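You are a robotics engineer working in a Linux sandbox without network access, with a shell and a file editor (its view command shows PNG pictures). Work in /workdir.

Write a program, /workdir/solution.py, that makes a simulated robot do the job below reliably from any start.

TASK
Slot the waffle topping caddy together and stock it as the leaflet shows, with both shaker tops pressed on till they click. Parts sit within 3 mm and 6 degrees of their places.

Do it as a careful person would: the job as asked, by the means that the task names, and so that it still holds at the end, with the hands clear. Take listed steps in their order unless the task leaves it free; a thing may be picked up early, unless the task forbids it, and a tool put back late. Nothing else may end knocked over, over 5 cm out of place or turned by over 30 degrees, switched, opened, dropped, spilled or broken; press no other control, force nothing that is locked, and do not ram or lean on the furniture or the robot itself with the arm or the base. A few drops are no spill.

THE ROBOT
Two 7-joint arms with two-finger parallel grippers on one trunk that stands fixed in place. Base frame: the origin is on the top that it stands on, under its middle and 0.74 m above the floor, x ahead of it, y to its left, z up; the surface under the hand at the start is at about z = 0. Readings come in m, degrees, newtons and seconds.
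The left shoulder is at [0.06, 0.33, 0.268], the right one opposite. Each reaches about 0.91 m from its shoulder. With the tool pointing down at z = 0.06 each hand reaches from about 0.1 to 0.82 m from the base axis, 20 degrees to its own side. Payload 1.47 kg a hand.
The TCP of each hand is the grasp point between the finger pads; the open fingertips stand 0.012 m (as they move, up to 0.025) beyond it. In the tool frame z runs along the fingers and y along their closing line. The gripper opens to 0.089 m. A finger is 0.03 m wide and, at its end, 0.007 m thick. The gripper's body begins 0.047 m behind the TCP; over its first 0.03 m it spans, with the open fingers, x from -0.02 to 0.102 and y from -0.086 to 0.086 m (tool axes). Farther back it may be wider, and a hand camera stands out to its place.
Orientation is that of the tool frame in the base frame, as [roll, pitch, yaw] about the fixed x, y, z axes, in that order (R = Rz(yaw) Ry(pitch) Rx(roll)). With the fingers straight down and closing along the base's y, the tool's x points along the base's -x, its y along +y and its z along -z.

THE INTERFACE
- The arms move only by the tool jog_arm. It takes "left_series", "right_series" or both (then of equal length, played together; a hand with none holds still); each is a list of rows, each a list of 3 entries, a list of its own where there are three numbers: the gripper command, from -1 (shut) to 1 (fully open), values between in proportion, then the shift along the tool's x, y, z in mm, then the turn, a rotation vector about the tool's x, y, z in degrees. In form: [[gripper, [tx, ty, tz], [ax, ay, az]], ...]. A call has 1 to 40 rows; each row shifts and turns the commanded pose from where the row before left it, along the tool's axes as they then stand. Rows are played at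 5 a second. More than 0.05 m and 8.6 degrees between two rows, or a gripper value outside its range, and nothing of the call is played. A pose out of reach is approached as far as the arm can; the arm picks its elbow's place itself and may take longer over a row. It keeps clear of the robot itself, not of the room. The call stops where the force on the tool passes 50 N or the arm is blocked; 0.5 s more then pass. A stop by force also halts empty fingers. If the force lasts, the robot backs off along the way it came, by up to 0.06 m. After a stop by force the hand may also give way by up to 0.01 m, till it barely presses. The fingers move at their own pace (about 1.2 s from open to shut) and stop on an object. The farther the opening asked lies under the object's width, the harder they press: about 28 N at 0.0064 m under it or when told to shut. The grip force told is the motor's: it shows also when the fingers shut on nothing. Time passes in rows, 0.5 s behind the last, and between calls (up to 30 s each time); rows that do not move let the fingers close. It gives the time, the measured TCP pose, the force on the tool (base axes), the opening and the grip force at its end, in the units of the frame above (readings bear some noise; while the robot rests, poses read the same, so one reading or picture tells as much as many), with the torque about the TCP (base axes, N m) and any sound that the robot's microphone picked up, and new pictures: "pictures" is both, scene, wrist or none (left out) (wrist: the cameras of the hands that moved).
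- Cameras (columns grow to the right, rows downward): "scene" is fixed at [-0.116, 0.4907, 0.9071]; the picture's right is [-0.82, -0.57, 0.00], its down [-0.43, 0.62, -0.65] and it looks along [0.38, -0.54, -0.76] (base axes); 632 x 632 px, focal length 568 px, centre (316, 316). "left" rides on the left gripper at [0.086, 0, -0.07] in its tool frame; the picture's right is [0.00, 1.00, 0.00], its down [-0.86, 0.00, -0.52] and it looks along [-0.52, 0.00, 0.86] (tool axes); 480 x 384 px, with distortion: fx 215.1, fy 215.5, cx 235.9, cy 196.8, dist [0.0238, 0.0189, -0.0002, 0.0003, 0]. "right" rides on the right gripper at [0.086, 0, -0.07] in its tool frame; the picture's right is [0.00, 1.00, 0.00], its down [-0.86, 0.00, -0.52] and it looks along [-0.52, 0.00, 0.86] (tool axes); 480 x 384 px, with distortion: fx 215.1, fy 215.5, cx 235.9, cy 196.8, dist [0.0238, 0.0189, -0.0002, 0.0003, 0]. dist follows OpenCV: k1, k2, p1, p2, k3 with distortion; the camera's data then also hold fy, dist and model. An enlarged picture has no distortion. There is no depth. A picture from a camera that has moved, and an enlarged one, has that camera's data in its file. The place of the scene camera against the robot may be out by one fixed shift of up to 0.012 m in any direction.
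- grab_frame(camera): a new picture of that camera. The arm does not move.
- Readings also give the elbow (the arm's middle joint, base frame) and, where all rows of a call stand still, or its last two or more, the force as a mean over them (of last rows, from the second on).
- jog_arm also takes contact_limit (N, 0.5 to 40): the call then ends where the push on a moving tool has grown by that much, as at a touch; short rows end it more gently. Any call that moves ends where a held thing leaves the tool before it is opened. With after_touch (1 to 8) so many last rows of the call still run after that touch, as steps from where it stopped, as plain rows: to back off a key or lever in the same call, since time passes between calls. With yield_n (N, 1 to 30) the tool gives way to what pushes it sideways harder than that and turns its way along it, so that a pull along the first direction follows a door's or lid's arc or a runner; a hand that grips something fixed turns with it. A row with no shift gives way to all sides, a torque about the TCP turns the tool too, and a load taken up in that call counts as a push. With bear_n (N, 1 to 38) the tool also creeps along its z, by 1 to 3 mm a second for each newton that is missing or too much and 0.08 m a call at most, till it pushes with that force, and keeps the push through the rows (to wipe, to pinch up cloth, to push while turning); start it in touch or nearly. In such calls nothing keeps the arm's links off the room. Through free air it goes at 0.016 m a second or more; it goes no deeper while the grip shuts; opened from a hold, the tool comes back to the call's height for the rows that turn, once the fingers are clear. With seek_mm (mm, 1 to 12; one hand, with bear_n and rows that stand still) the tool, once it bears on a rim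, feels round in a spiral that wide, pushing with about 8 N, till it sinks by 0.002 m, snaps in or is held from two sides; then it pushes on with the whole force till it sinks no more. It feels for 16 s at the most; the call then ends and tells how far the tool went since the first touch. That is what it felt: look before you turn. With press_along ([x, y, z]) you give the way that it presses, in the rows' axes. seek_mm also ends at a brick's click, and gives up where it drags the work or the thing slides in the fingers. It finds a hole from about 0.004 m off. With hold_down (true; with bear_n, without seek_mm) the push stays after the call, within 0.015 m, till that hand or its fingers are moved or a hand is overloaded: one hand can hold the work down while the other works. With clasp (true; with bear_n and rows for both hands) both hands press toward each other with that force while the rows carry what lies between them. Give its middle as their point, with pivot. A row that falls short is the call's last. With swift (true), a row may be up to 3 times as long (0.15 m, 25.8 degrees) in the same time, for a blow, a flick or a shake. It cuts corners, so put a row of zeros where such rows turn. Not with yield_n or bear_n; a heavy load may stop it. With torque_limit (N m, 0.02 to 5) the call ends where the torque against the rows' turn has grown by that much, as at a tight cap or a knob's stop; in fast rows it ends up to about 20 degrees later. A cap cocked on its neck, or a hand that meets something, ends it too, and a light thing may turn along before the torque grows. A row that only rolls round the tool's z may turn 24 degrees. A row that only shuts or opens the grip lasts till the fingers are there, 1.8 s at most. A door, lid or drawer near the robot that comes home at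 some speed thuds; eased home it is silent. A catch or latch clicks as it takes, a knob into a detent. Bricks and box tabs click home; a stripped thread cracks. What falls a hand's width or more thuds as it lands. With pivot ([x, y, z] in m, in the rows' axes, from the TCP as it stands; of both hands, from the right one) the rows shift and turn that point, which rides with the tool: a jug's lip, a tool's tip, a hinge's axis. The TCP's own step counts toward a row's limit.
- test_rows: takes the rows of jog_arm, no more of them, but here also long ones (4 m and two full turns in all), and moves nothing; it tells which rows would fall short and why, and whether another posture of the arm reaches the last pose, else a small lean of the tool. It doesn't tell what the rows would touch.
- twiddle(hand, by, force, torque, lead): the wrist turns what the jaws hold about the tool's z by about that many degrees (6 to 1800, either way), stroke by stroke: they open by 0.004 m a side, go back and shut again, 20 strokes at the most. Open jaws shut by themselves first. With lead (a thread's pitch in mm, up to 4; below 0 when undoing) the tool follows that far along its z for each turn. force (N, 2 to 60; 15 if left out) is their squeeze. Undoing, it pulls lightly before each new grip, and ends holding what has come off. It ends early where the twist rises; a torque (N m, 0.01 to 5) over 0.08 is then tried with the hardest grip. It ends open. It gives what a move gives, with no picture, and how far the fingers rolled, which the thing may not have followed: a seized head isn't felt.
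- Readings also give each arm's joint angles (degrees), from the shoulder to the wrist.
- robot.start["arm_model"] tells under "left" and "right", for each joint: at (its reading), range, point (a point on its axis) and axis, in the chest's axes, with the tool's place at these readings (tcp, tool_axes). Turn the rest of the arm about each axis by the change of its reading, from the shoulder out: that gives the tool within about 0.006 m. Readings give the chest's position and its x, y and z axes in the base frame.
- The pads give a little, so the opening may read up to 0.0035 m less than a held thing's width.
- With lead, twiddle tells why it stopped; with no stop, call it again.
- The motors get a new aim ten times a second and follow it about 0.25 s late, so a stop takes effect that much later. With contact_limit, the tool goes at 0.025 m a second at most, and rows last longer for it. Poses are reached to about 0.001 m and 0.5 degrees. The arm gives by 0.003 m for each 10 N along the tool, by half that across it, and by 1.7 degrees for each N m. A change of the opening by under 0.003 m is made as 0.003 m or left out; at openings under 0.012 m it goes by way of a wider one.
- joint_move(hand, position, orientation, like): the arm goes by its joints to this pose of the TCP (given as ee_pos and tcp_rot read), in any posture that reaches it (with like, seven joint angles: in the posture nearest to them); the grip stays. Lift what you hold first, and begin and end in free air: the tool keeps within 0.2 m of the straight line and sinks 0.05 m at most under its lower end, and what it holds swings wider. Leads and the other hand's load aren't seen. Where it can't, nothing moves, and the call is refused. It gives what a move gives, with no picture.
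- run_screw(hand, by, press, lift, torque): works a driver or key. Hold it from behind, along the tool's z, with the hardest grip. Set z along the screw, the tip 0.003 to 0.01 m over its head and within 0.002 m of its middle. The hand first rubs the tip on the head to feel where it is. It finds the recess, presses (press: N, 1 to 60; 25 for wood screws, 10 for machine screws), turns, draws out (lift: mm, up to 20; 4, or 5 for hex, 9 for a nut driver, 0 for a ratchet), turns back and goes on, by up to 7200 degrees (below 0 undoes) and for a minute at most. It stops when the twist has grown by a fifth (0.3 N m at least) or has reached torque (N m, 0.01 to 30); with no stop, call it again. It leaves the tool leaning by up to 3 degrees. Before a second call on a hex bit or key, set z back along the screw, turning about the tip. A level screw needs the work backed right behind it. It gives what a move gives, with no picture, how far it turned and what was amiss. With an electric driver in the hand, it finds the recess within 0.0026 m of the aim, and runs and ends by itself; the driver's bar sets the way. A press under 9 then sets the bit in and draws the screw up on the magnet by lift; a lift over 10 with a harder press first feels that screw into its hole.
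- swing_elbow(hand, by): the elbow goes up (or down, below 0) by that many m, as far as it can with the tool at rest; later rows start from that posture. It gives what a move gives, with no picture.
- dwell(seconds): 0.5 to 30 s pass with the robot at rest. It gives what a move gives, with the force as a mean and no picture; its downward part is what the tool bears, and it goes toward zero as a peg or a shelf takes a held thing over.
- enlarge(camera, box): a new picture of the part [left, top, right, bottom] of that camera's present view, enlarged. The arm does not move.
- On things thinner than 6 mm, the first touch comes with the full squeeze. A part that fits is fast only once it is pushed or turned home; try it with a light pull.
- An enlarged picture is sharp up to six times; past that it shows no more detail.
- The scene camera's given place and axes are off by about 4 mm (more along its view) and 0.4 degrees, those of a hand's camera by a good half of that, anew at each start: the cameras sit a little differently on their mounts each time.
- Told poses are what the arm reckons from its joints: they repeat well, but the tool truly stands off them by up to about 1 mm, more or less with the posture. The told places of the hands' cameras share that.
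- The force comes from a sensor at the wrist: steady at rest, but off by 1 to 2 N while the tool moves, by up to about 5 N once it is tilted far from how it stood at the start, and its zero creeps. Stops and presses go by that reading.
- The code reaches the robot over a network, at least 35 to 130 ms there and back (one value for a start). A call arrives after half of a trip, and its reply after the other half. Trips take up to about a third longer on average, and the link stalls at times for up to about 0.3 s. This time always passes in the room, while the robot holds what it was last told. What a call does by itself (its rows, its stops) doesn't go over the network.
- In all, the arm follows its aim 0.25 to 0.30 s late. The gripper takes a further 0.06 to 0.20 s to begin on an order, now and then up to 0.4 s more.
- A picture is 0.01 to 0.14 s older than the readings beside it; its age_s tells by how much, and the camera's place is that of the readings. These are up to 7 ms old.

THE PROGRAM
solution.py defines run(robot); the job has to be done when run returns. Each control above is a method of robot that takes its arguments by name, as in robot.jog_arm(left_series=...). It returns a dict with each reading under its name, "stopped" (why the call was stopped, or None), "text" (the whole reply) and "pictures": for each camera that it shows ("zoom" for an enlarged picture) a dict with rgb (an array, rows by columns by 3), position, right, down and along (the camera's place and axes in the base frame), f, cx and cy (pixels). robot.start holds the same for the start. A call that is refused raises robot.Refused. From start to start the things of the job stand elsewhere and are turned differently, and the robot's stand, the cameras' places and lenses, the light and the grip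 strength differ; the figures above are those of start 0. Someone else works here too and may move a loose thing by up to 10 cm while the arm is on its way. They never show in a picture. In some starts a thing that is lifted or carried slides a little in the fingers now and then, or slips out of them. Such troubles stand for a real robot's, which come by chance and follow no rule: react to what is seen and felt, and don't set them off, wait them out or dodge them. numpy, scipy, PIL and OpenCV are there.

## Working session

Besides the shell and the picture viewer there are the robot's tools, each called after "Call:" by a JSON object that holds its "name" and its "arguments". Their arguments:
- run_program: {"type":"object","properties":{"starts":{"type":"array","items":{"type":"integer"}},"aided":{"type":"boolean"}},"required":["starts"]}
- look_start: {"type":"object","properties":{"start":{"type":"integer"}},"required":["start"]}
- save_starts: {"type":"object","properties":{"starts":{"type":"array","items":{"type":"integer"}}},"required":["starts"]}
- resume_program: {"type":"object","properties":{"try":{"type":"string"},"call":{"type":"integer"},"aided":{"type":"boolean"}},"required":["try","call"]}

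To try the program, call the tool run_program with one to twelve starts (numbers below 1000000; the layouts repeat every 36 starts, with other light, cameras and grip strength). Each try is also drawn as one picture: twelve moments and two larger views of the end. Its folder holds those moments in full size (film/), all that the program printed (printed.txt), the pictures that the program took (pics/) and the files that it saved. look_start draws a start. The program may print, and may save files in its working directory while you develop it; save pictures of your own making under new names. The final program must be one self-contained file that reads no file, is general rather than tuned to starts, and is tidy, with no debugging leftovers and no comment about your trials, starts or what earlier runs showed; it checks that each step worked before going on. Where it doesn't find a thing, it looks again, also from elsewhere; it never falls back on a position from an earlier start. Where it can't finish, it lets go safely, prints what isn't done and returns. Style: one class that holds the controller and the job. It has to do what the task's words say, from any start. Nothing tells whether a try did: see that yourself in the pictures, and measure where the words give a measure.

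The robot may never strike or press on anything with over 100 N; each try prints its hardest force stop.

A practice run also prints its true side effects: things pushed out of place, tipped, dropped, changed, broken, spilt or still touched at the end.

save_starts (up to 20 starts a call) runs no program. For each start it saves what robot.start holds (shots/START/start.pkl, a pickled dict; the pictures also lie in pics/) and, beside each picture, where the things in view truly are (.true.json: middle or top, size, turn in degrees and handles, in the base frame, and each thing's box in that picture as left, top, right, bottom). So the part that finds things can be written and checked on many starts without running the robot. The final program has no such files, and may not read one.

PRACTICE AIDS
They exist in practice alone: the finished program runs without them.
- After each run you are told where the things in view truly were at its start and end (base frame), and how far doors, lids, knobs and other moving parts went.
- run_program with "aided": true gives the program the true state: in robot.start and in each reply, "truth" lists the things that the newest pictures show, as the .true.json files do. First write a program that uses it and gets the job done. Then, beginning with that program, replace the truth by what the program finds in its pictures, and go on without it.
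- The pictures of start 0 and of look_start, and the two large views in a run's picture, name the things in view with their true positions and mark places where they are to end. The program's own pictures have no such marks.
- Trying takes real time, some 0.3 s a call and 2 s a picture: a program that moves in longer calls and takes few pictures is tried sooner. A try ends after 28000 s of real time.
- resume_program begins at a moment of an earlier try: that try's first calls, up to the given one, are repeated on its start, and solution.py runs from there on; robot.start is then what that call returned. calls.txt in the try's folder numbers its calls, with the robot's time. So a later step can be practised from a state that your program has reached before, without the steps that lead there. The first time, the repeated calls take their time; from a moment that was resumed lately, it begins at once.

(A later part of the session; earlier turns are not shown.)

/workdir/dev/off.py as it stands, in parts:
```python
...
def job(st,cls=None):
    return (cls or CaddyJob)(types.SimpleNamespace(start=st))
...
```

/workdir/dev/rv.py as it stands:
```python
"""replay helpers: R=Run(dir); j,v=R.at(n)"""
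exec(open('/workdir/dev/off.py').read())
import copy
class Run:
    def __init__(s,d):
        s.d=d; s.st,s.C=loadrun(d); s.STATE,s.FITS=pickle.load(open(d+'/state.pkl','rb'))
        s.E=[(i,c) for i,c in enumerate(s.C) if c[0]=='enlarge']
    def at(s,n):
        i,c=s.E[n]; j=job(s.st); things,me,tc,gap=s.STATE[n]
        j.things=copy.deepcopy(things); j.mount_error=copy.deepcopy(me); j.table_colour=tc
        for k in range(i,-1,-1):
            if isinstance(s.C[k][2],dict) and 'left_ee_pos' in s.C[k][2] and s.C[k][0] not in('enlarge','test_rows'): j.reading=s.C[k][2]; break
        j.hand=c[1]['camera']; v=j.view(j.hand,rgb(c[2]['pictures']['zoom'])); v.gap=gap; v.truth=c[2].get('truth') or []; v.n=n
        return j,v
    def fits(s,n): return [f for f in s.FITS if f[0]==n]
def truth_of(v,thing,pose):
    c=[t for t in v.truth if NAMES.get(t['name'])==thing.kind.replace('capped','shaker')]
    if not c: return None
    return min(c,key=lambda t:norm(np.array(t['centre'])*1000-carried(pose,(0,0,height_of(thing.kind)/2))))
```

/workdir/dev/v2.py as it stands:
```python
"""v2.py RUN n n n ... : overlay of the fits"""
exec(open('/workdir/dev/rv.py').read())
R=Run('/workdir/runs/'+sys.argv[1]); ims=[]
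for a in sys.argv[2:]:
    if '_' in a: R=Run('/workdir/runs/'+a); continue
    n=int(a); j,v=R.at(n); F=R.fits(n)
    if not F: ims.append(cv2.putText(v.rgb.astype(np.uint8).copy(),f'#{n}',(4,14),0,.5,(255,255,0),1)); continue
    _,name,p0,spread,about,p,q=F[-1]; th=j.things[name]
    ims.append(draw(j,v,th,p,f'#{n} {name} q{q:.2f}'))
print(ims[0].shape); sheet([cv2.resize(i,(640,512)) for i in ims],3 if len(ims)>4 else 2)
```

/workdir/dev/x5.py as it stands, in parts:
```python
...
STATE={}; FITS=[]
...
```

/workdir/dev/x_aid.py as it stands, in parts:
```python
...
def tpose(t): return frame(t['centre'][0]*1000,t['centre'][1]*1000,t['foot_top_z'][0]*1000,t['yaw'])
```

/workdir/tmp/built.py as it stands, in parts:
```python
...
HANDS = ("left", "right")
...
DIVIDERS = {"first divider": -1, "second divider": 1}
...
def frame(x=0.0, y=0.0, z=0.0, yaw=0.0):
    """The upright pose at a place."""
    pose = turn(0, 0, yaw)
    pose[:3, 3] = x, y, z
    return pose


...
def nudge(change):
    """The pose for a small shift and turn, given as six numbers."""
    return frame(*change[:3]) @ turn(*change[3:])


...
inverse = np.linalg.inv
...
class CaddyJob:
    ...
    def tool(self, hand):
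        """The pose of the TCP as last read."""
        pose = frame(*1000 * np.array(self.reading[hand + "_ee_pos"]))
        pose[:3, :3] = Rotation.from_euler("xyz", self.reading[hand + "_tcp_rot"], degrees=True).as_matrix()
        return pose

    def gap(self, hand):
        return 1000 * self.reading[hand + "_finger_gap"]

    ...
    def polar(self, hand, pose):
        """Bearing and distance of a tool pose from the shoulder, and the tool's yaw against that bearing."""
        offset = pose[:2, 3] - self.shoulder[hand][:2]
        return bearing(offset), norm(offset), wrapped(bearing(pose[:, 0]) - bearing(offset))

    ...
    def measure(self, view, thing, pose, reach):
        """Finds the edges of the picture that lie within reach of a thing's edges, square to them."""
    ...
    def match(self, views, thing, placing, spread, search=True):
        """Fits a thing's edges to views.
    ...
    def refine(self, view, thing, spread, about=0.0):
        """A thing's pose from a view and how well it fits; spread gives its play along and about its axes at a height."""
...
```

```bash
cd /workdir && grep -A14 -m1 "CHOOSE sign" runs/022_start45/log.txt | cut -c1-120; python - <<'EOF'
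exec(open('/workdir/dev/rv.py').read())
def show(d,t0,t1):
    R=Run(d); j=job(R.st)
    for c in R.C:
        if isinstance(c[2],dict) and t0<=c[2].get('time_s',-1)<=t1 and c[0] in('jog_arm',):
            h=[k for k in c[1] if 'series' in k][0].split('_')[0]; j.reading=c[2]; T=j.tool(h); rows=c[1][h+'_series']
            print(round(c[2]['time_s'],1),h[0],len(rows),np.sum([r[1] for r in rows],0).round(1),'->',T[:3,3].round(1),np.round(c[2][h+'_tcp_rot'],1),np.round(j.polar(h,T)),round(j.gap(h),1),(c[2]['stopped'] or '')[:90],[l[:150] for l in c[2]['text'].split('\n') if 'short' in l or 'reach' in l])
show('/workdir/runs/022_start58',321,329); print(); show('/workdir/runs/022_start44',454,472)
EOF
python dev/v2.py 022_start45 132 135 022_start44 88 022_start58 62
```

```text
748 CHOOSE sign ('right', 5.0, 180, 'lean', 0) [172.0, 202.0]
748  #129 r see sign q0.59 d [-0.3, -1.7, 0.0] [0.0, 0.0, -0.4] err [-0.0, 0.7, -0.0] -0.4
751  #130 r see sign q0.58 d [-0.1, -0.2, 0.0] [0.0, 0.0, 0.1] err [0.1, 0.5, 0.0] -0.3
760  #131 r held sign q0.64 d [-1.1, -0.2, -1.7] [0.0, 0.2, -0.0] err [-1.0, 0.6, 2.3] -0.5
760  #132 r see base q0.71 d [-0.4, 0.8, 0.0] [0.0, 0.0, -0.3] err [0.0, 0.7, -0.0] 0.1
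760  #133 r see board q0.82 d [0.0, 0.1, 0.0] [-0.1, -0.0, -0.0] err [0.0, 0.8, -0.0] 0.1
771   lower 8.5 3 free foot 138.4
775   lower 14.4 5 STOP after 11.5 foot 126.2
775   MISS sign [0.2, 0.1, -1.8] [0.1, -0.0, 0.1]
778  #134 r see base q0.76 d [0.1, -0.2, 0.0] [0.0, 0.0, 0.0] err [-0.1, 0.6, -0.0] 0.1
778  #135 r see sign q0.69 d [2.5, -0.3, 0.0] [0.0, 0.0, -0.2] err [1.5, -0.2, 0.0] -0.0
PRINT Trying again, as the sign isn't in its place.
778 TROUBLE RuntimeError: the sign isn't in its place
786 CHOOSE sign ('right', 4.1, 0, 'lean', 0) [261.0, 16.0]
786  #136 r see sign q0.69 d [0.2, -0.3, 0.0] [0.0, 0.0, -0.0] err [1.6, 0.1, -0.0] -0.0
321.0 l 10 [ -4.6 -45.3 199.2] -> [272.4 360.3 170.6] [179.8   0.1  92.4] [  8. 215.  84.] 20.4  []
325.6 l 9 [ -1.7 -31.   86.6] -> [257.8 357.5 108.4] [168.2   0.2  92.1] [  8. 200.  84.] 15.2  ['left hand out of reach, approached as far as the arm can: row 7 (row 7: joint 2, 4 at its end (1 is at the shoulder); short by 0.013 m and 0.0 degrees']
326.4 l 3 [ 0.7 -7.3 26.1] -> [258.4 357.8 106. ] [168.2   0.2  92.2] [  8. 200.  84.] 15.2  ['left hand out of reach, approached as far as the arm can: row 1 (row 1: joint 2, 4 at its end (1 is at the shoulder); short by 0.011 m and 0.0 degrees']
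327.2 l 3 [ 0.4 -7.4 23.7] -> [258.8 358.1 103.8] [168.9   0.3  92.3] [  8. 201.  84.] 15.2  ['left hand out of reach, approached as far as the arm can: row 1 (row 1: joint 2, 4 at its end (1 is at the shoulder); short by 0.01 m and 0.0 degrees)']

455.0 l 5 [-4.  -1.1 15. ] -> [ 114.4 -213.7  168.6] [179.9   0.2  45.1] [-84. 546. 129.] 68.0  ['left hand out of reach, approached as far as the arm can: row 3 (row 3: the arm would meet the other arm; short by 0.004 m and 0.0 degrees)']
455.9 l 2 [-3.6 -0.5  5.7] -> [ 114.4 -213.8  168.5] [179.9   0.3  45.2] [-84. 546. 129.] 68.0  ['left hand out of reach, approached as far as the arm can: row 1 (row 1: the arm would meet the other arm; short by 0.007 m and 0.0 degrees)']
456.7 l 2 [-3.5 -0.6  5.6] -> [ 114.4 -213.8  168.6] [179.9   0.3  45.2] [-84. 546. 129.] 68.0  ['left hand out of reach, approached as far as the arm can: row 1 (row 1: the arm would meet the other arm; short by 0.007 m and 0.0 degrees)']
457.8 l 4 [-3.6 -0.5  5.7] -> [ 114.4 -213.9  168.4] [-179.8   -0.2   45.2] [-84. 547. 129.] 68.0  ['left hand out of reach, approached as far as the arm can: row 2 (row 2: the arm would meet the other arm; short by 0.004 m and 0.0 degrees)']
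458.6 l 2 [-3.5 -0.6  5.5] -> [ 114.4 -213.9  168.5] [-179.9   -0.2   45.2] [-84. 547. 129.] 68.0  ['left hand out of reach, approached as far as the arm can: row 1 (row 1: the arm would meet the other arm; short by 0.007 m and 0.0 degrees)']
459.4 l 2 [-3.5 -0.6  5.6] -> [ 114.4 -213.9  168.5] [-179.9   -0.2   45.2] [-84. 547. 129.] 68.0  ['left hand out of reach, approached as far as the arm can: row 1 (row 1: the arm would meet the other arm; short by 0.007 m and 0.0 degrees)']
460.5 l 4 [-3.5 -0.6  5.6] -> [ 113.6 -213.3  169.8] [179.9   0.3  44.7] [-84. 546. 129.] 68.0  ['left hand out of reach, approached as far as the arm can: row 2 (row 2: the arm would meet the other arm; short by 0.004 m and 0.0 degrees)']
461.3 l 2 [-3.3  0.4  6.9] -> [ 113.3 -213.8  168.9] [179.9   0.3  44.7] [-84. 546. 129.] 68.0  ['left hand out of reach, approached as far as the arm can: row 1 (row 1: the arm would meet the other arm; short by 0.008 m and 0.0 degrees)']
462.1 l 2 [-2.7  0.2  6. ] -> [ 113.3 -213.8  168.9] [179.9   0.3  44.7] [-84. 546. 129.] 68.0  ['left hand out of reach, approached as far as the arm can: row 1 (row 1: the arm would meet the other arm; short by 0.007 m and 0.0 degrees)']
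463.2 l 4 [-2.8  0.2  6. ] -> [ 113.8 -213.   168.7] [-179.9   -0.2   45.2] [-84. 546. 130.] 68.0  ['left hand out of reach, approached as far as the arm can: row 2 (row 2: the arm would meet the other arm; short by 0.004 m and 0.0 degrees)']
464.0 l 2 [-3.7  0.4  5.8] -> [ 113.7 -213.1  168.8] [-179.9   -0.2   45.2] [-84. 546. 130.] 68.0  ['left hand out of reach, approached as far as the arm can: row 1 (row 1: the arm would meet the other arm; short by 0.007 m and 0.0 degrees)']
464.9 l 2 [-3.6  0.4  5.9] -> [ 113.8 -213.1  168.8] [-179.9   -0.2   45.2] [-84. 546. 130.] 68.0  ['left hand out of reach, approached as far as the arm can: row 1 (row 1: the arm would meet the other arm; short by 0.007 m and 0.0 degrees)']
465.9 l 4 [-3.6  0.4  5.9] -> [ 114.4 -214.1  168.9] [-179.8   -0.2   45.2] [-84. 547. 129.] 68.0  ['left hand out of reach, approached as far as the arm can: row 2 (row 2: the arm would meet the other arm; short by 0.004 m and 0.0 degrees)']
466.7 l 2 [-3.4 -0.7  6. ] -> [ 114.3 -214.1  169. ] [-179.9   -0.2   45.2] [-84. 547. 130.] 68.0  ['left hand out of reach, approached as far as the arm can: row 1 (row 1: the arm would meet the other arm; short by 0.007 m and 0.0 degrees)']
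467.6 l 2 [-3.3 -0.7  6.1] -> [ 114.4 -214.1  169. ] [-179.9   -0.2   45.2] [-84. 547. 129.] 68.0  ['left hand out of reach, approached as far as the arm can: row 1 (row 1: the arm would meet the other arm; short by 0.007 m and 0.0 degrees)']
468.8 l 16 [-3.1 -0.3 79.1] -> [ 113.2 -214.   163.4] [-179.9   -0.2   45.1] [-84. 546. 130.] 68.0  ['left hand out of reach, approached as far as the arm can: row 2 (row 2: the arm would meet the other arm; short by 0.005 m and 0.0 degrees)']
470.7 l 1 [0. 0. 0.] -> [ 113.4 -214.   163.3] [-179.9   -0.2   44.9] [-84. 547. 129.] 0.0  []
(384, 480, 3)
```

View /workdir/tmp/a.png

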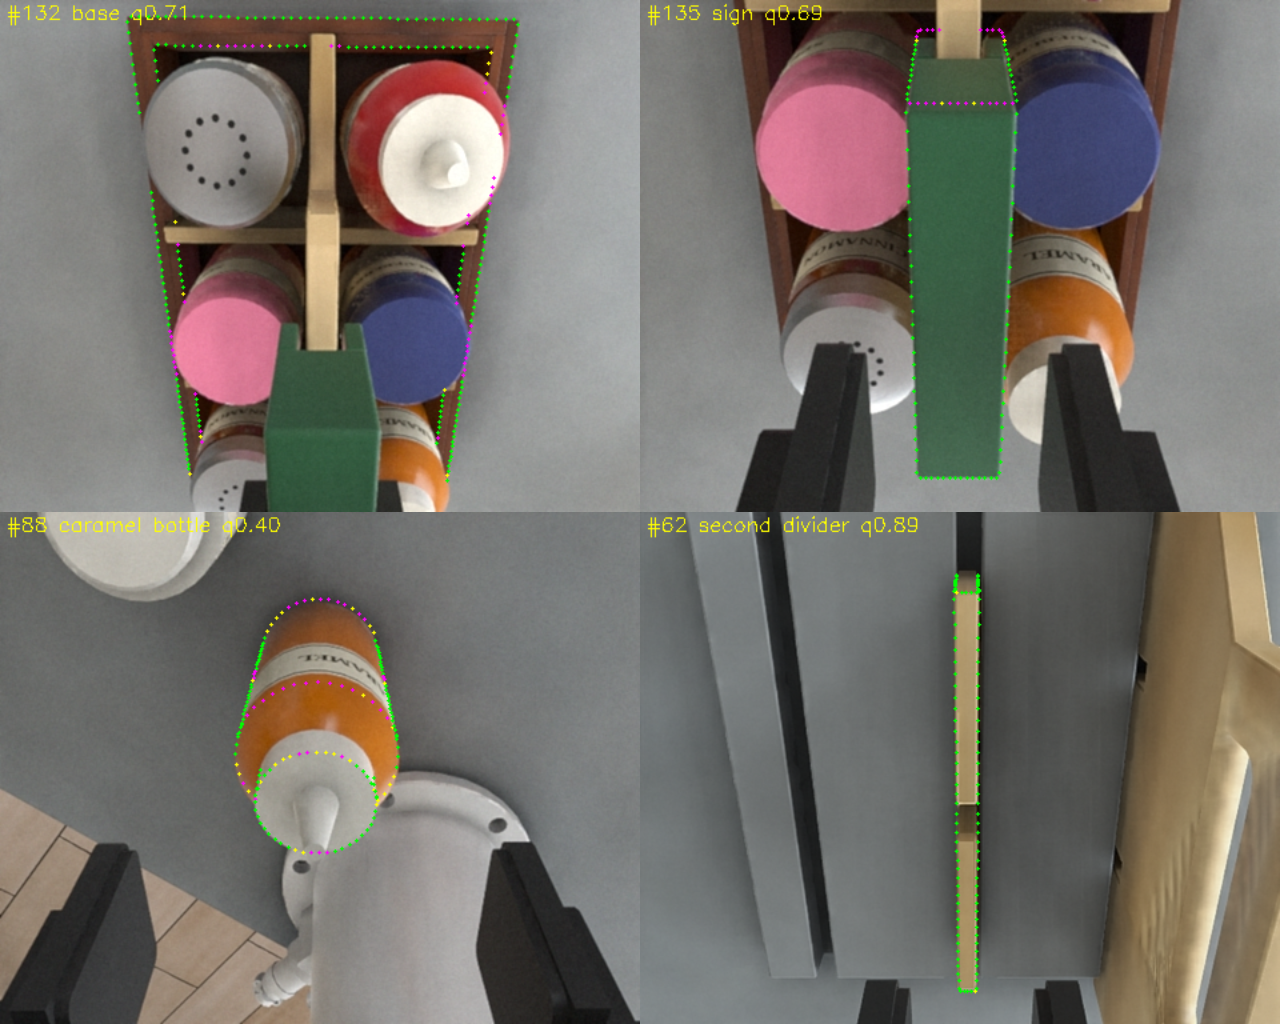

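```bash
cd /workdir && cat > dev/t10.py <<'EOF'
exec(open('/workdir/dev/rv.py').read())
import collections
D=collections.defaultdict(list); H=collections.defaultdict(list)
for d in sorted(glob.glob('/workdir/runs/02[02]_*')):
    R=Run(d); F=R.FITS
    for a,b in zip(F,F[1:]):
        if a[1]=='base' and a[3][0]==4 and b[3][0]==5 and b[6]>.3:
            row=[]
            for zf in (0,2.5):
                P=[]
                for f in (a,b):
                    j,v=R.at(f[0]); th=j.things[f[1]]; th.pose=f[5]; sp=list(f[3]); sp[0]=sp[1]=2; sp[2]=zf
                    p,q=j.refine(v,th,sp); t=truth_of(v,th,p)
                    P.append(((p[:3,3]-tpose(t)[:3,3])@j.tool(j.hand)[:3,:3]) if t else np.zeros(3))
                row+=[*(P[1]-P[0])[:2],P[1][2],P[0][2]]
            D[th.kind].append(row)
    for f in F:
        if f[4] and f[1] in('sign','board',*DIVIDERS):
            j,v=R.at(f[0]); th=j.things[f[1]]; t=truth_of(v,th,f[5]); H[(d[-11:],j.hand[0],th.kind)].append((f[5][:3,3]-tpose(t)[:3,3])@j.tool(j.hand)[:3,:3])
for k,v in D.items(): v=np.array(v); print(k,len(v),'fixed mean',v[:,:2].mean(0),'sd',v[:,:2].std(0),'| free mean',v[:,4:].mean(0),'sd',v[:,4:].std(0))
for kind in('divider','board','sign'):
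    v=np.array([np.mean(x,0) for k,x in H.items() if k[2]==kind]); print('held',kind,len(v),v.mean(0),v.std(0))
EOF
time python dev/t10.py
```

```text
divider 25 fixed mean [ 0.25 -0.13] sd [0.94 0.47] | free mean [ 0.24 -0.1   0.3   0.28] sd [1.07 0.44 0.64 0.22]
board 12 fixed mean [-0.61 -0.28] sd [0.49 0.29] | free mean [-0.73 -0.26  0.57 -0.52] sd [0.5  0.28 0.2  0.12]
jar 23 fixed mean [-0.29 -0.01] sd [0.39 0.54] | free mean [ 0.32 -0.02 -0.8   0.28] sd [0.41 0.54 0.24 0.2 ]
bottle 24 fixed mean [ 0.11 -0.19] sd [0.6  0.56] | free mean [-0.02 -0.19  0.21 -0.1 ] sd [0.62 0.57 0.19 0.23]
shaker 23 fixed mean [-0.52  0.05] sd [0.61 0.37] | free mean [-0.55  0.08  0.2   0.22] sd [0.64 0.37 0.33 0.16]
top 21 fixed mean [-1.5  -0.15] sd [0.51 0.52] | free mean [-1.74 -0.01  1.7   0.27] sd [0.63 0.56 0.21 0.52]
capped 22 fixed mean [-0.63  0.06] sd [0.58 0.58] | free mean [-1.79  0.06  2.04  0.19] sd [0.58 0.58 0.22 0.21]
sign 15 fixed mean [ 0.73 -0.25] sd [0.8  0.54] | free mean [-0.46 -0.25  1.41 -0.55] sd [0.65 0.56 0.32 0.17]
held divider 13 [-1.28  0.06  0.09] [0.51 0.27 0.44]
held board 12 [-0.44  0.02  0.13] [0.53 0.7  0.53]
held sign 9 [-0.55  0.06 -0.39] [0.51 0.41 1.06]
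real	0m54.013s
user	0m58.883s
sys	0m7.293s
```

```bash
cd /workdir && cat > dev/t11.py <<'EOF'
exec(open('/workdir/dev/rv.py').read())
out=[]; res=[]
for d in sorted(glob.glob('/workdir/runs/022_*'))[:7]:
    R=Run(d); fitted={f[0] for f in R.FITS}; first=min(f[0] for f in R.FITS if f[4]) if any(f[4] for f in R.FITS) else 0
    for hand in HANDS:
        ns=[n for n in range(13,first) if n not in fitted and R.E[n][1][1]['camera']==hand and 0<R.STATE[n][3]<25]
        if len(ns)<6: continue
        j,_=R.at(ns[-1]+1); V=[R.at(n)[1] for n in ns]; base=j.things['base']; base.pose=R.STATE[ns[-1]][0]['base'].pose; S=np.zeros(2)
        def placing(v): return base.pose@frame(*v[:2],0,v[2])@np.diag([1+(S[0]+v[9])/102.5,1+(S[1]+v[10])/66.5,1,1]), j.mount_error[hand]@nudge(v[3:9])
        e0=j.mount_error[hand].copy()
        for _ in range(3):
            v,q=j.match(V,base,placing,(5,5,2,3,3,3,.3,.3,.3,2,2),search=False)
            base.pose=base.pose@frame(*v[:2],0,v[2]); j.mount_error[hand]=j.mount_error[hand]@nudge(v[3:9]); S+=v[9:]
        P=placing(np.zeros(11))[0]; o={}
        for w in V:
            m=j.measure(w,base,P,1.2); sup=m.strength*np.exp(-(m.offset/max(.6*m.scale,.9))**2/2); k=sup.argmax(1); off=m.offset[np.arange(len(k)),k]/m.scale; good=sup.max(1)>.4
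            for p,f in zip(m.points[good],off[good]):
                key=('in' if abs(p[0])<99 and abs(p[1])<63 else 'out')+('x' if abs(p[0]) in(102.5,94.5) else 'y')+('T' if p[2]>47.9 else 'B' if p[2]<.1 else 'V'); o.setdefault(key,[]).append(f)
        print(d[-7:],hand[0],len(ns),'S',S,'q',round(q,2),'dcam',(inverse(e0)@j.mount_error[hand])[:3,3],{k:round(float(np.median(x)),2) for k,x in sorted(o.items()) if len(x)>60})
EOF
time python dev/t11.py
```

```text
start37 r 10 S [0.48 0.44] q 0.81 dcam [-0.06 -0.02 -1.05] {'inxT': 0.02, 'inyT': -0.03, 'outxT': 0.06, 'outyB': -0.48, 'outyT': 0.04}
start38 l 10 S [0.27 0.41] q 0.83 dcam [ 0.25  0.02 -0.79] {'inxT': -0.06, 'inyT': -0.05, 'outxT': -0.01, 'outxV': -0.37, 'outyB': 0.06, 'outyT': -0.05}
start38 r 10 S [0.3  0.31] q 0.81 dcam [ 0.   -0.09 -0.72] {'inxT': -0.1, 'inyT': -0.04, 'outxT': -0.06, 'outxV': -0.03, 'outyB': -0.14, 'outyT': -0.04}
start40 l 10 S [0.43 0.4 ] q 0.83 dcam [ 0.32 -0.11 -1.02] {'inxT': -0.1, 'inyT': -0.1, 'outxT': -0.09, 'outxV': -0.09, 'outyB': -0.35, 'outyT': -0.01}
start40 r 10 S [0.38 0.4 ] q 0.81 dcam [ 0.36 -0.08 -0.94] {'inxT': -0.12, 'inyT': -0.12, 'outxT': -0.04, 'outxV': -0.05, 'outyB': -0.28, 'outyT': -0.03}
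start41 l 10 S [0.35 0.34] q 0.82 dcam [ 0.46 -0.13 -0.84] {'inxT': -0.09, 'inyT': -0.09, 'outxT': -0.09, 'outxV': -0.1, 'outyB': -0.47, 'outyT': -0.02}
start41 r 10 S [0.5  0.45] q 0.85 dcam [ 0.47 -0.02 -1.15] {'inxT': -0.1, 'inyT': -0.09, 'outxT': -0.07, 'outxV': -0.25, 'outyB': -0.01, 'outyT': -0.05}
start42 r 10 S [0.4  0.42] q 0.83 dcam [ 0.18 -0.01 -0.98] {'inxT': -0.07, 'inyT': -0.04, 'outxT': -0.02, 'outyB': -0.38, 'outyT': -0.01}
start43 l 10 S [0.37 0.42] q 0.81 dcam [ 0.2  -0.12 -0.94] {'inxT': -0.13, 'inyT': -0.09, 'outxT': -0.07, 'outxV': -0.09, 'outyB': -0.33, 'outyT': -0.04}
start43 r 10 S [0.36 0.44] q 0.83 dcam [ 0.44 -0.01 -1.01] {'inxT': -0.04, 'inyT': -0.1, 'outxT': -0.07, 'outxV': -0.27, 'outyB': -0.16, 'outyT': -0.02}
start44 l 10 S [0.4  0.39] q 0.83 dcam [ 0.44 -0.09 -0.97] {'inxT': -0.07, 'inyT': -0.11, 'outxT': -0.02, 'outxV': -0.03, 'outyB': -0.22, 'outyT': -0.06}
start44 r 10 S [0.29 0.28] q 0.8 dcam [-0.69 -0.05 -0.69] {'inxT': -0.03, 'inyT': -0.07, 'outxT': -0.06, 'outxV': -0.18, 'outyB': -0.04, 'outyT': -0.03}
real	0m33.636s
user	0m30.915s
sys	0m1.506s
```

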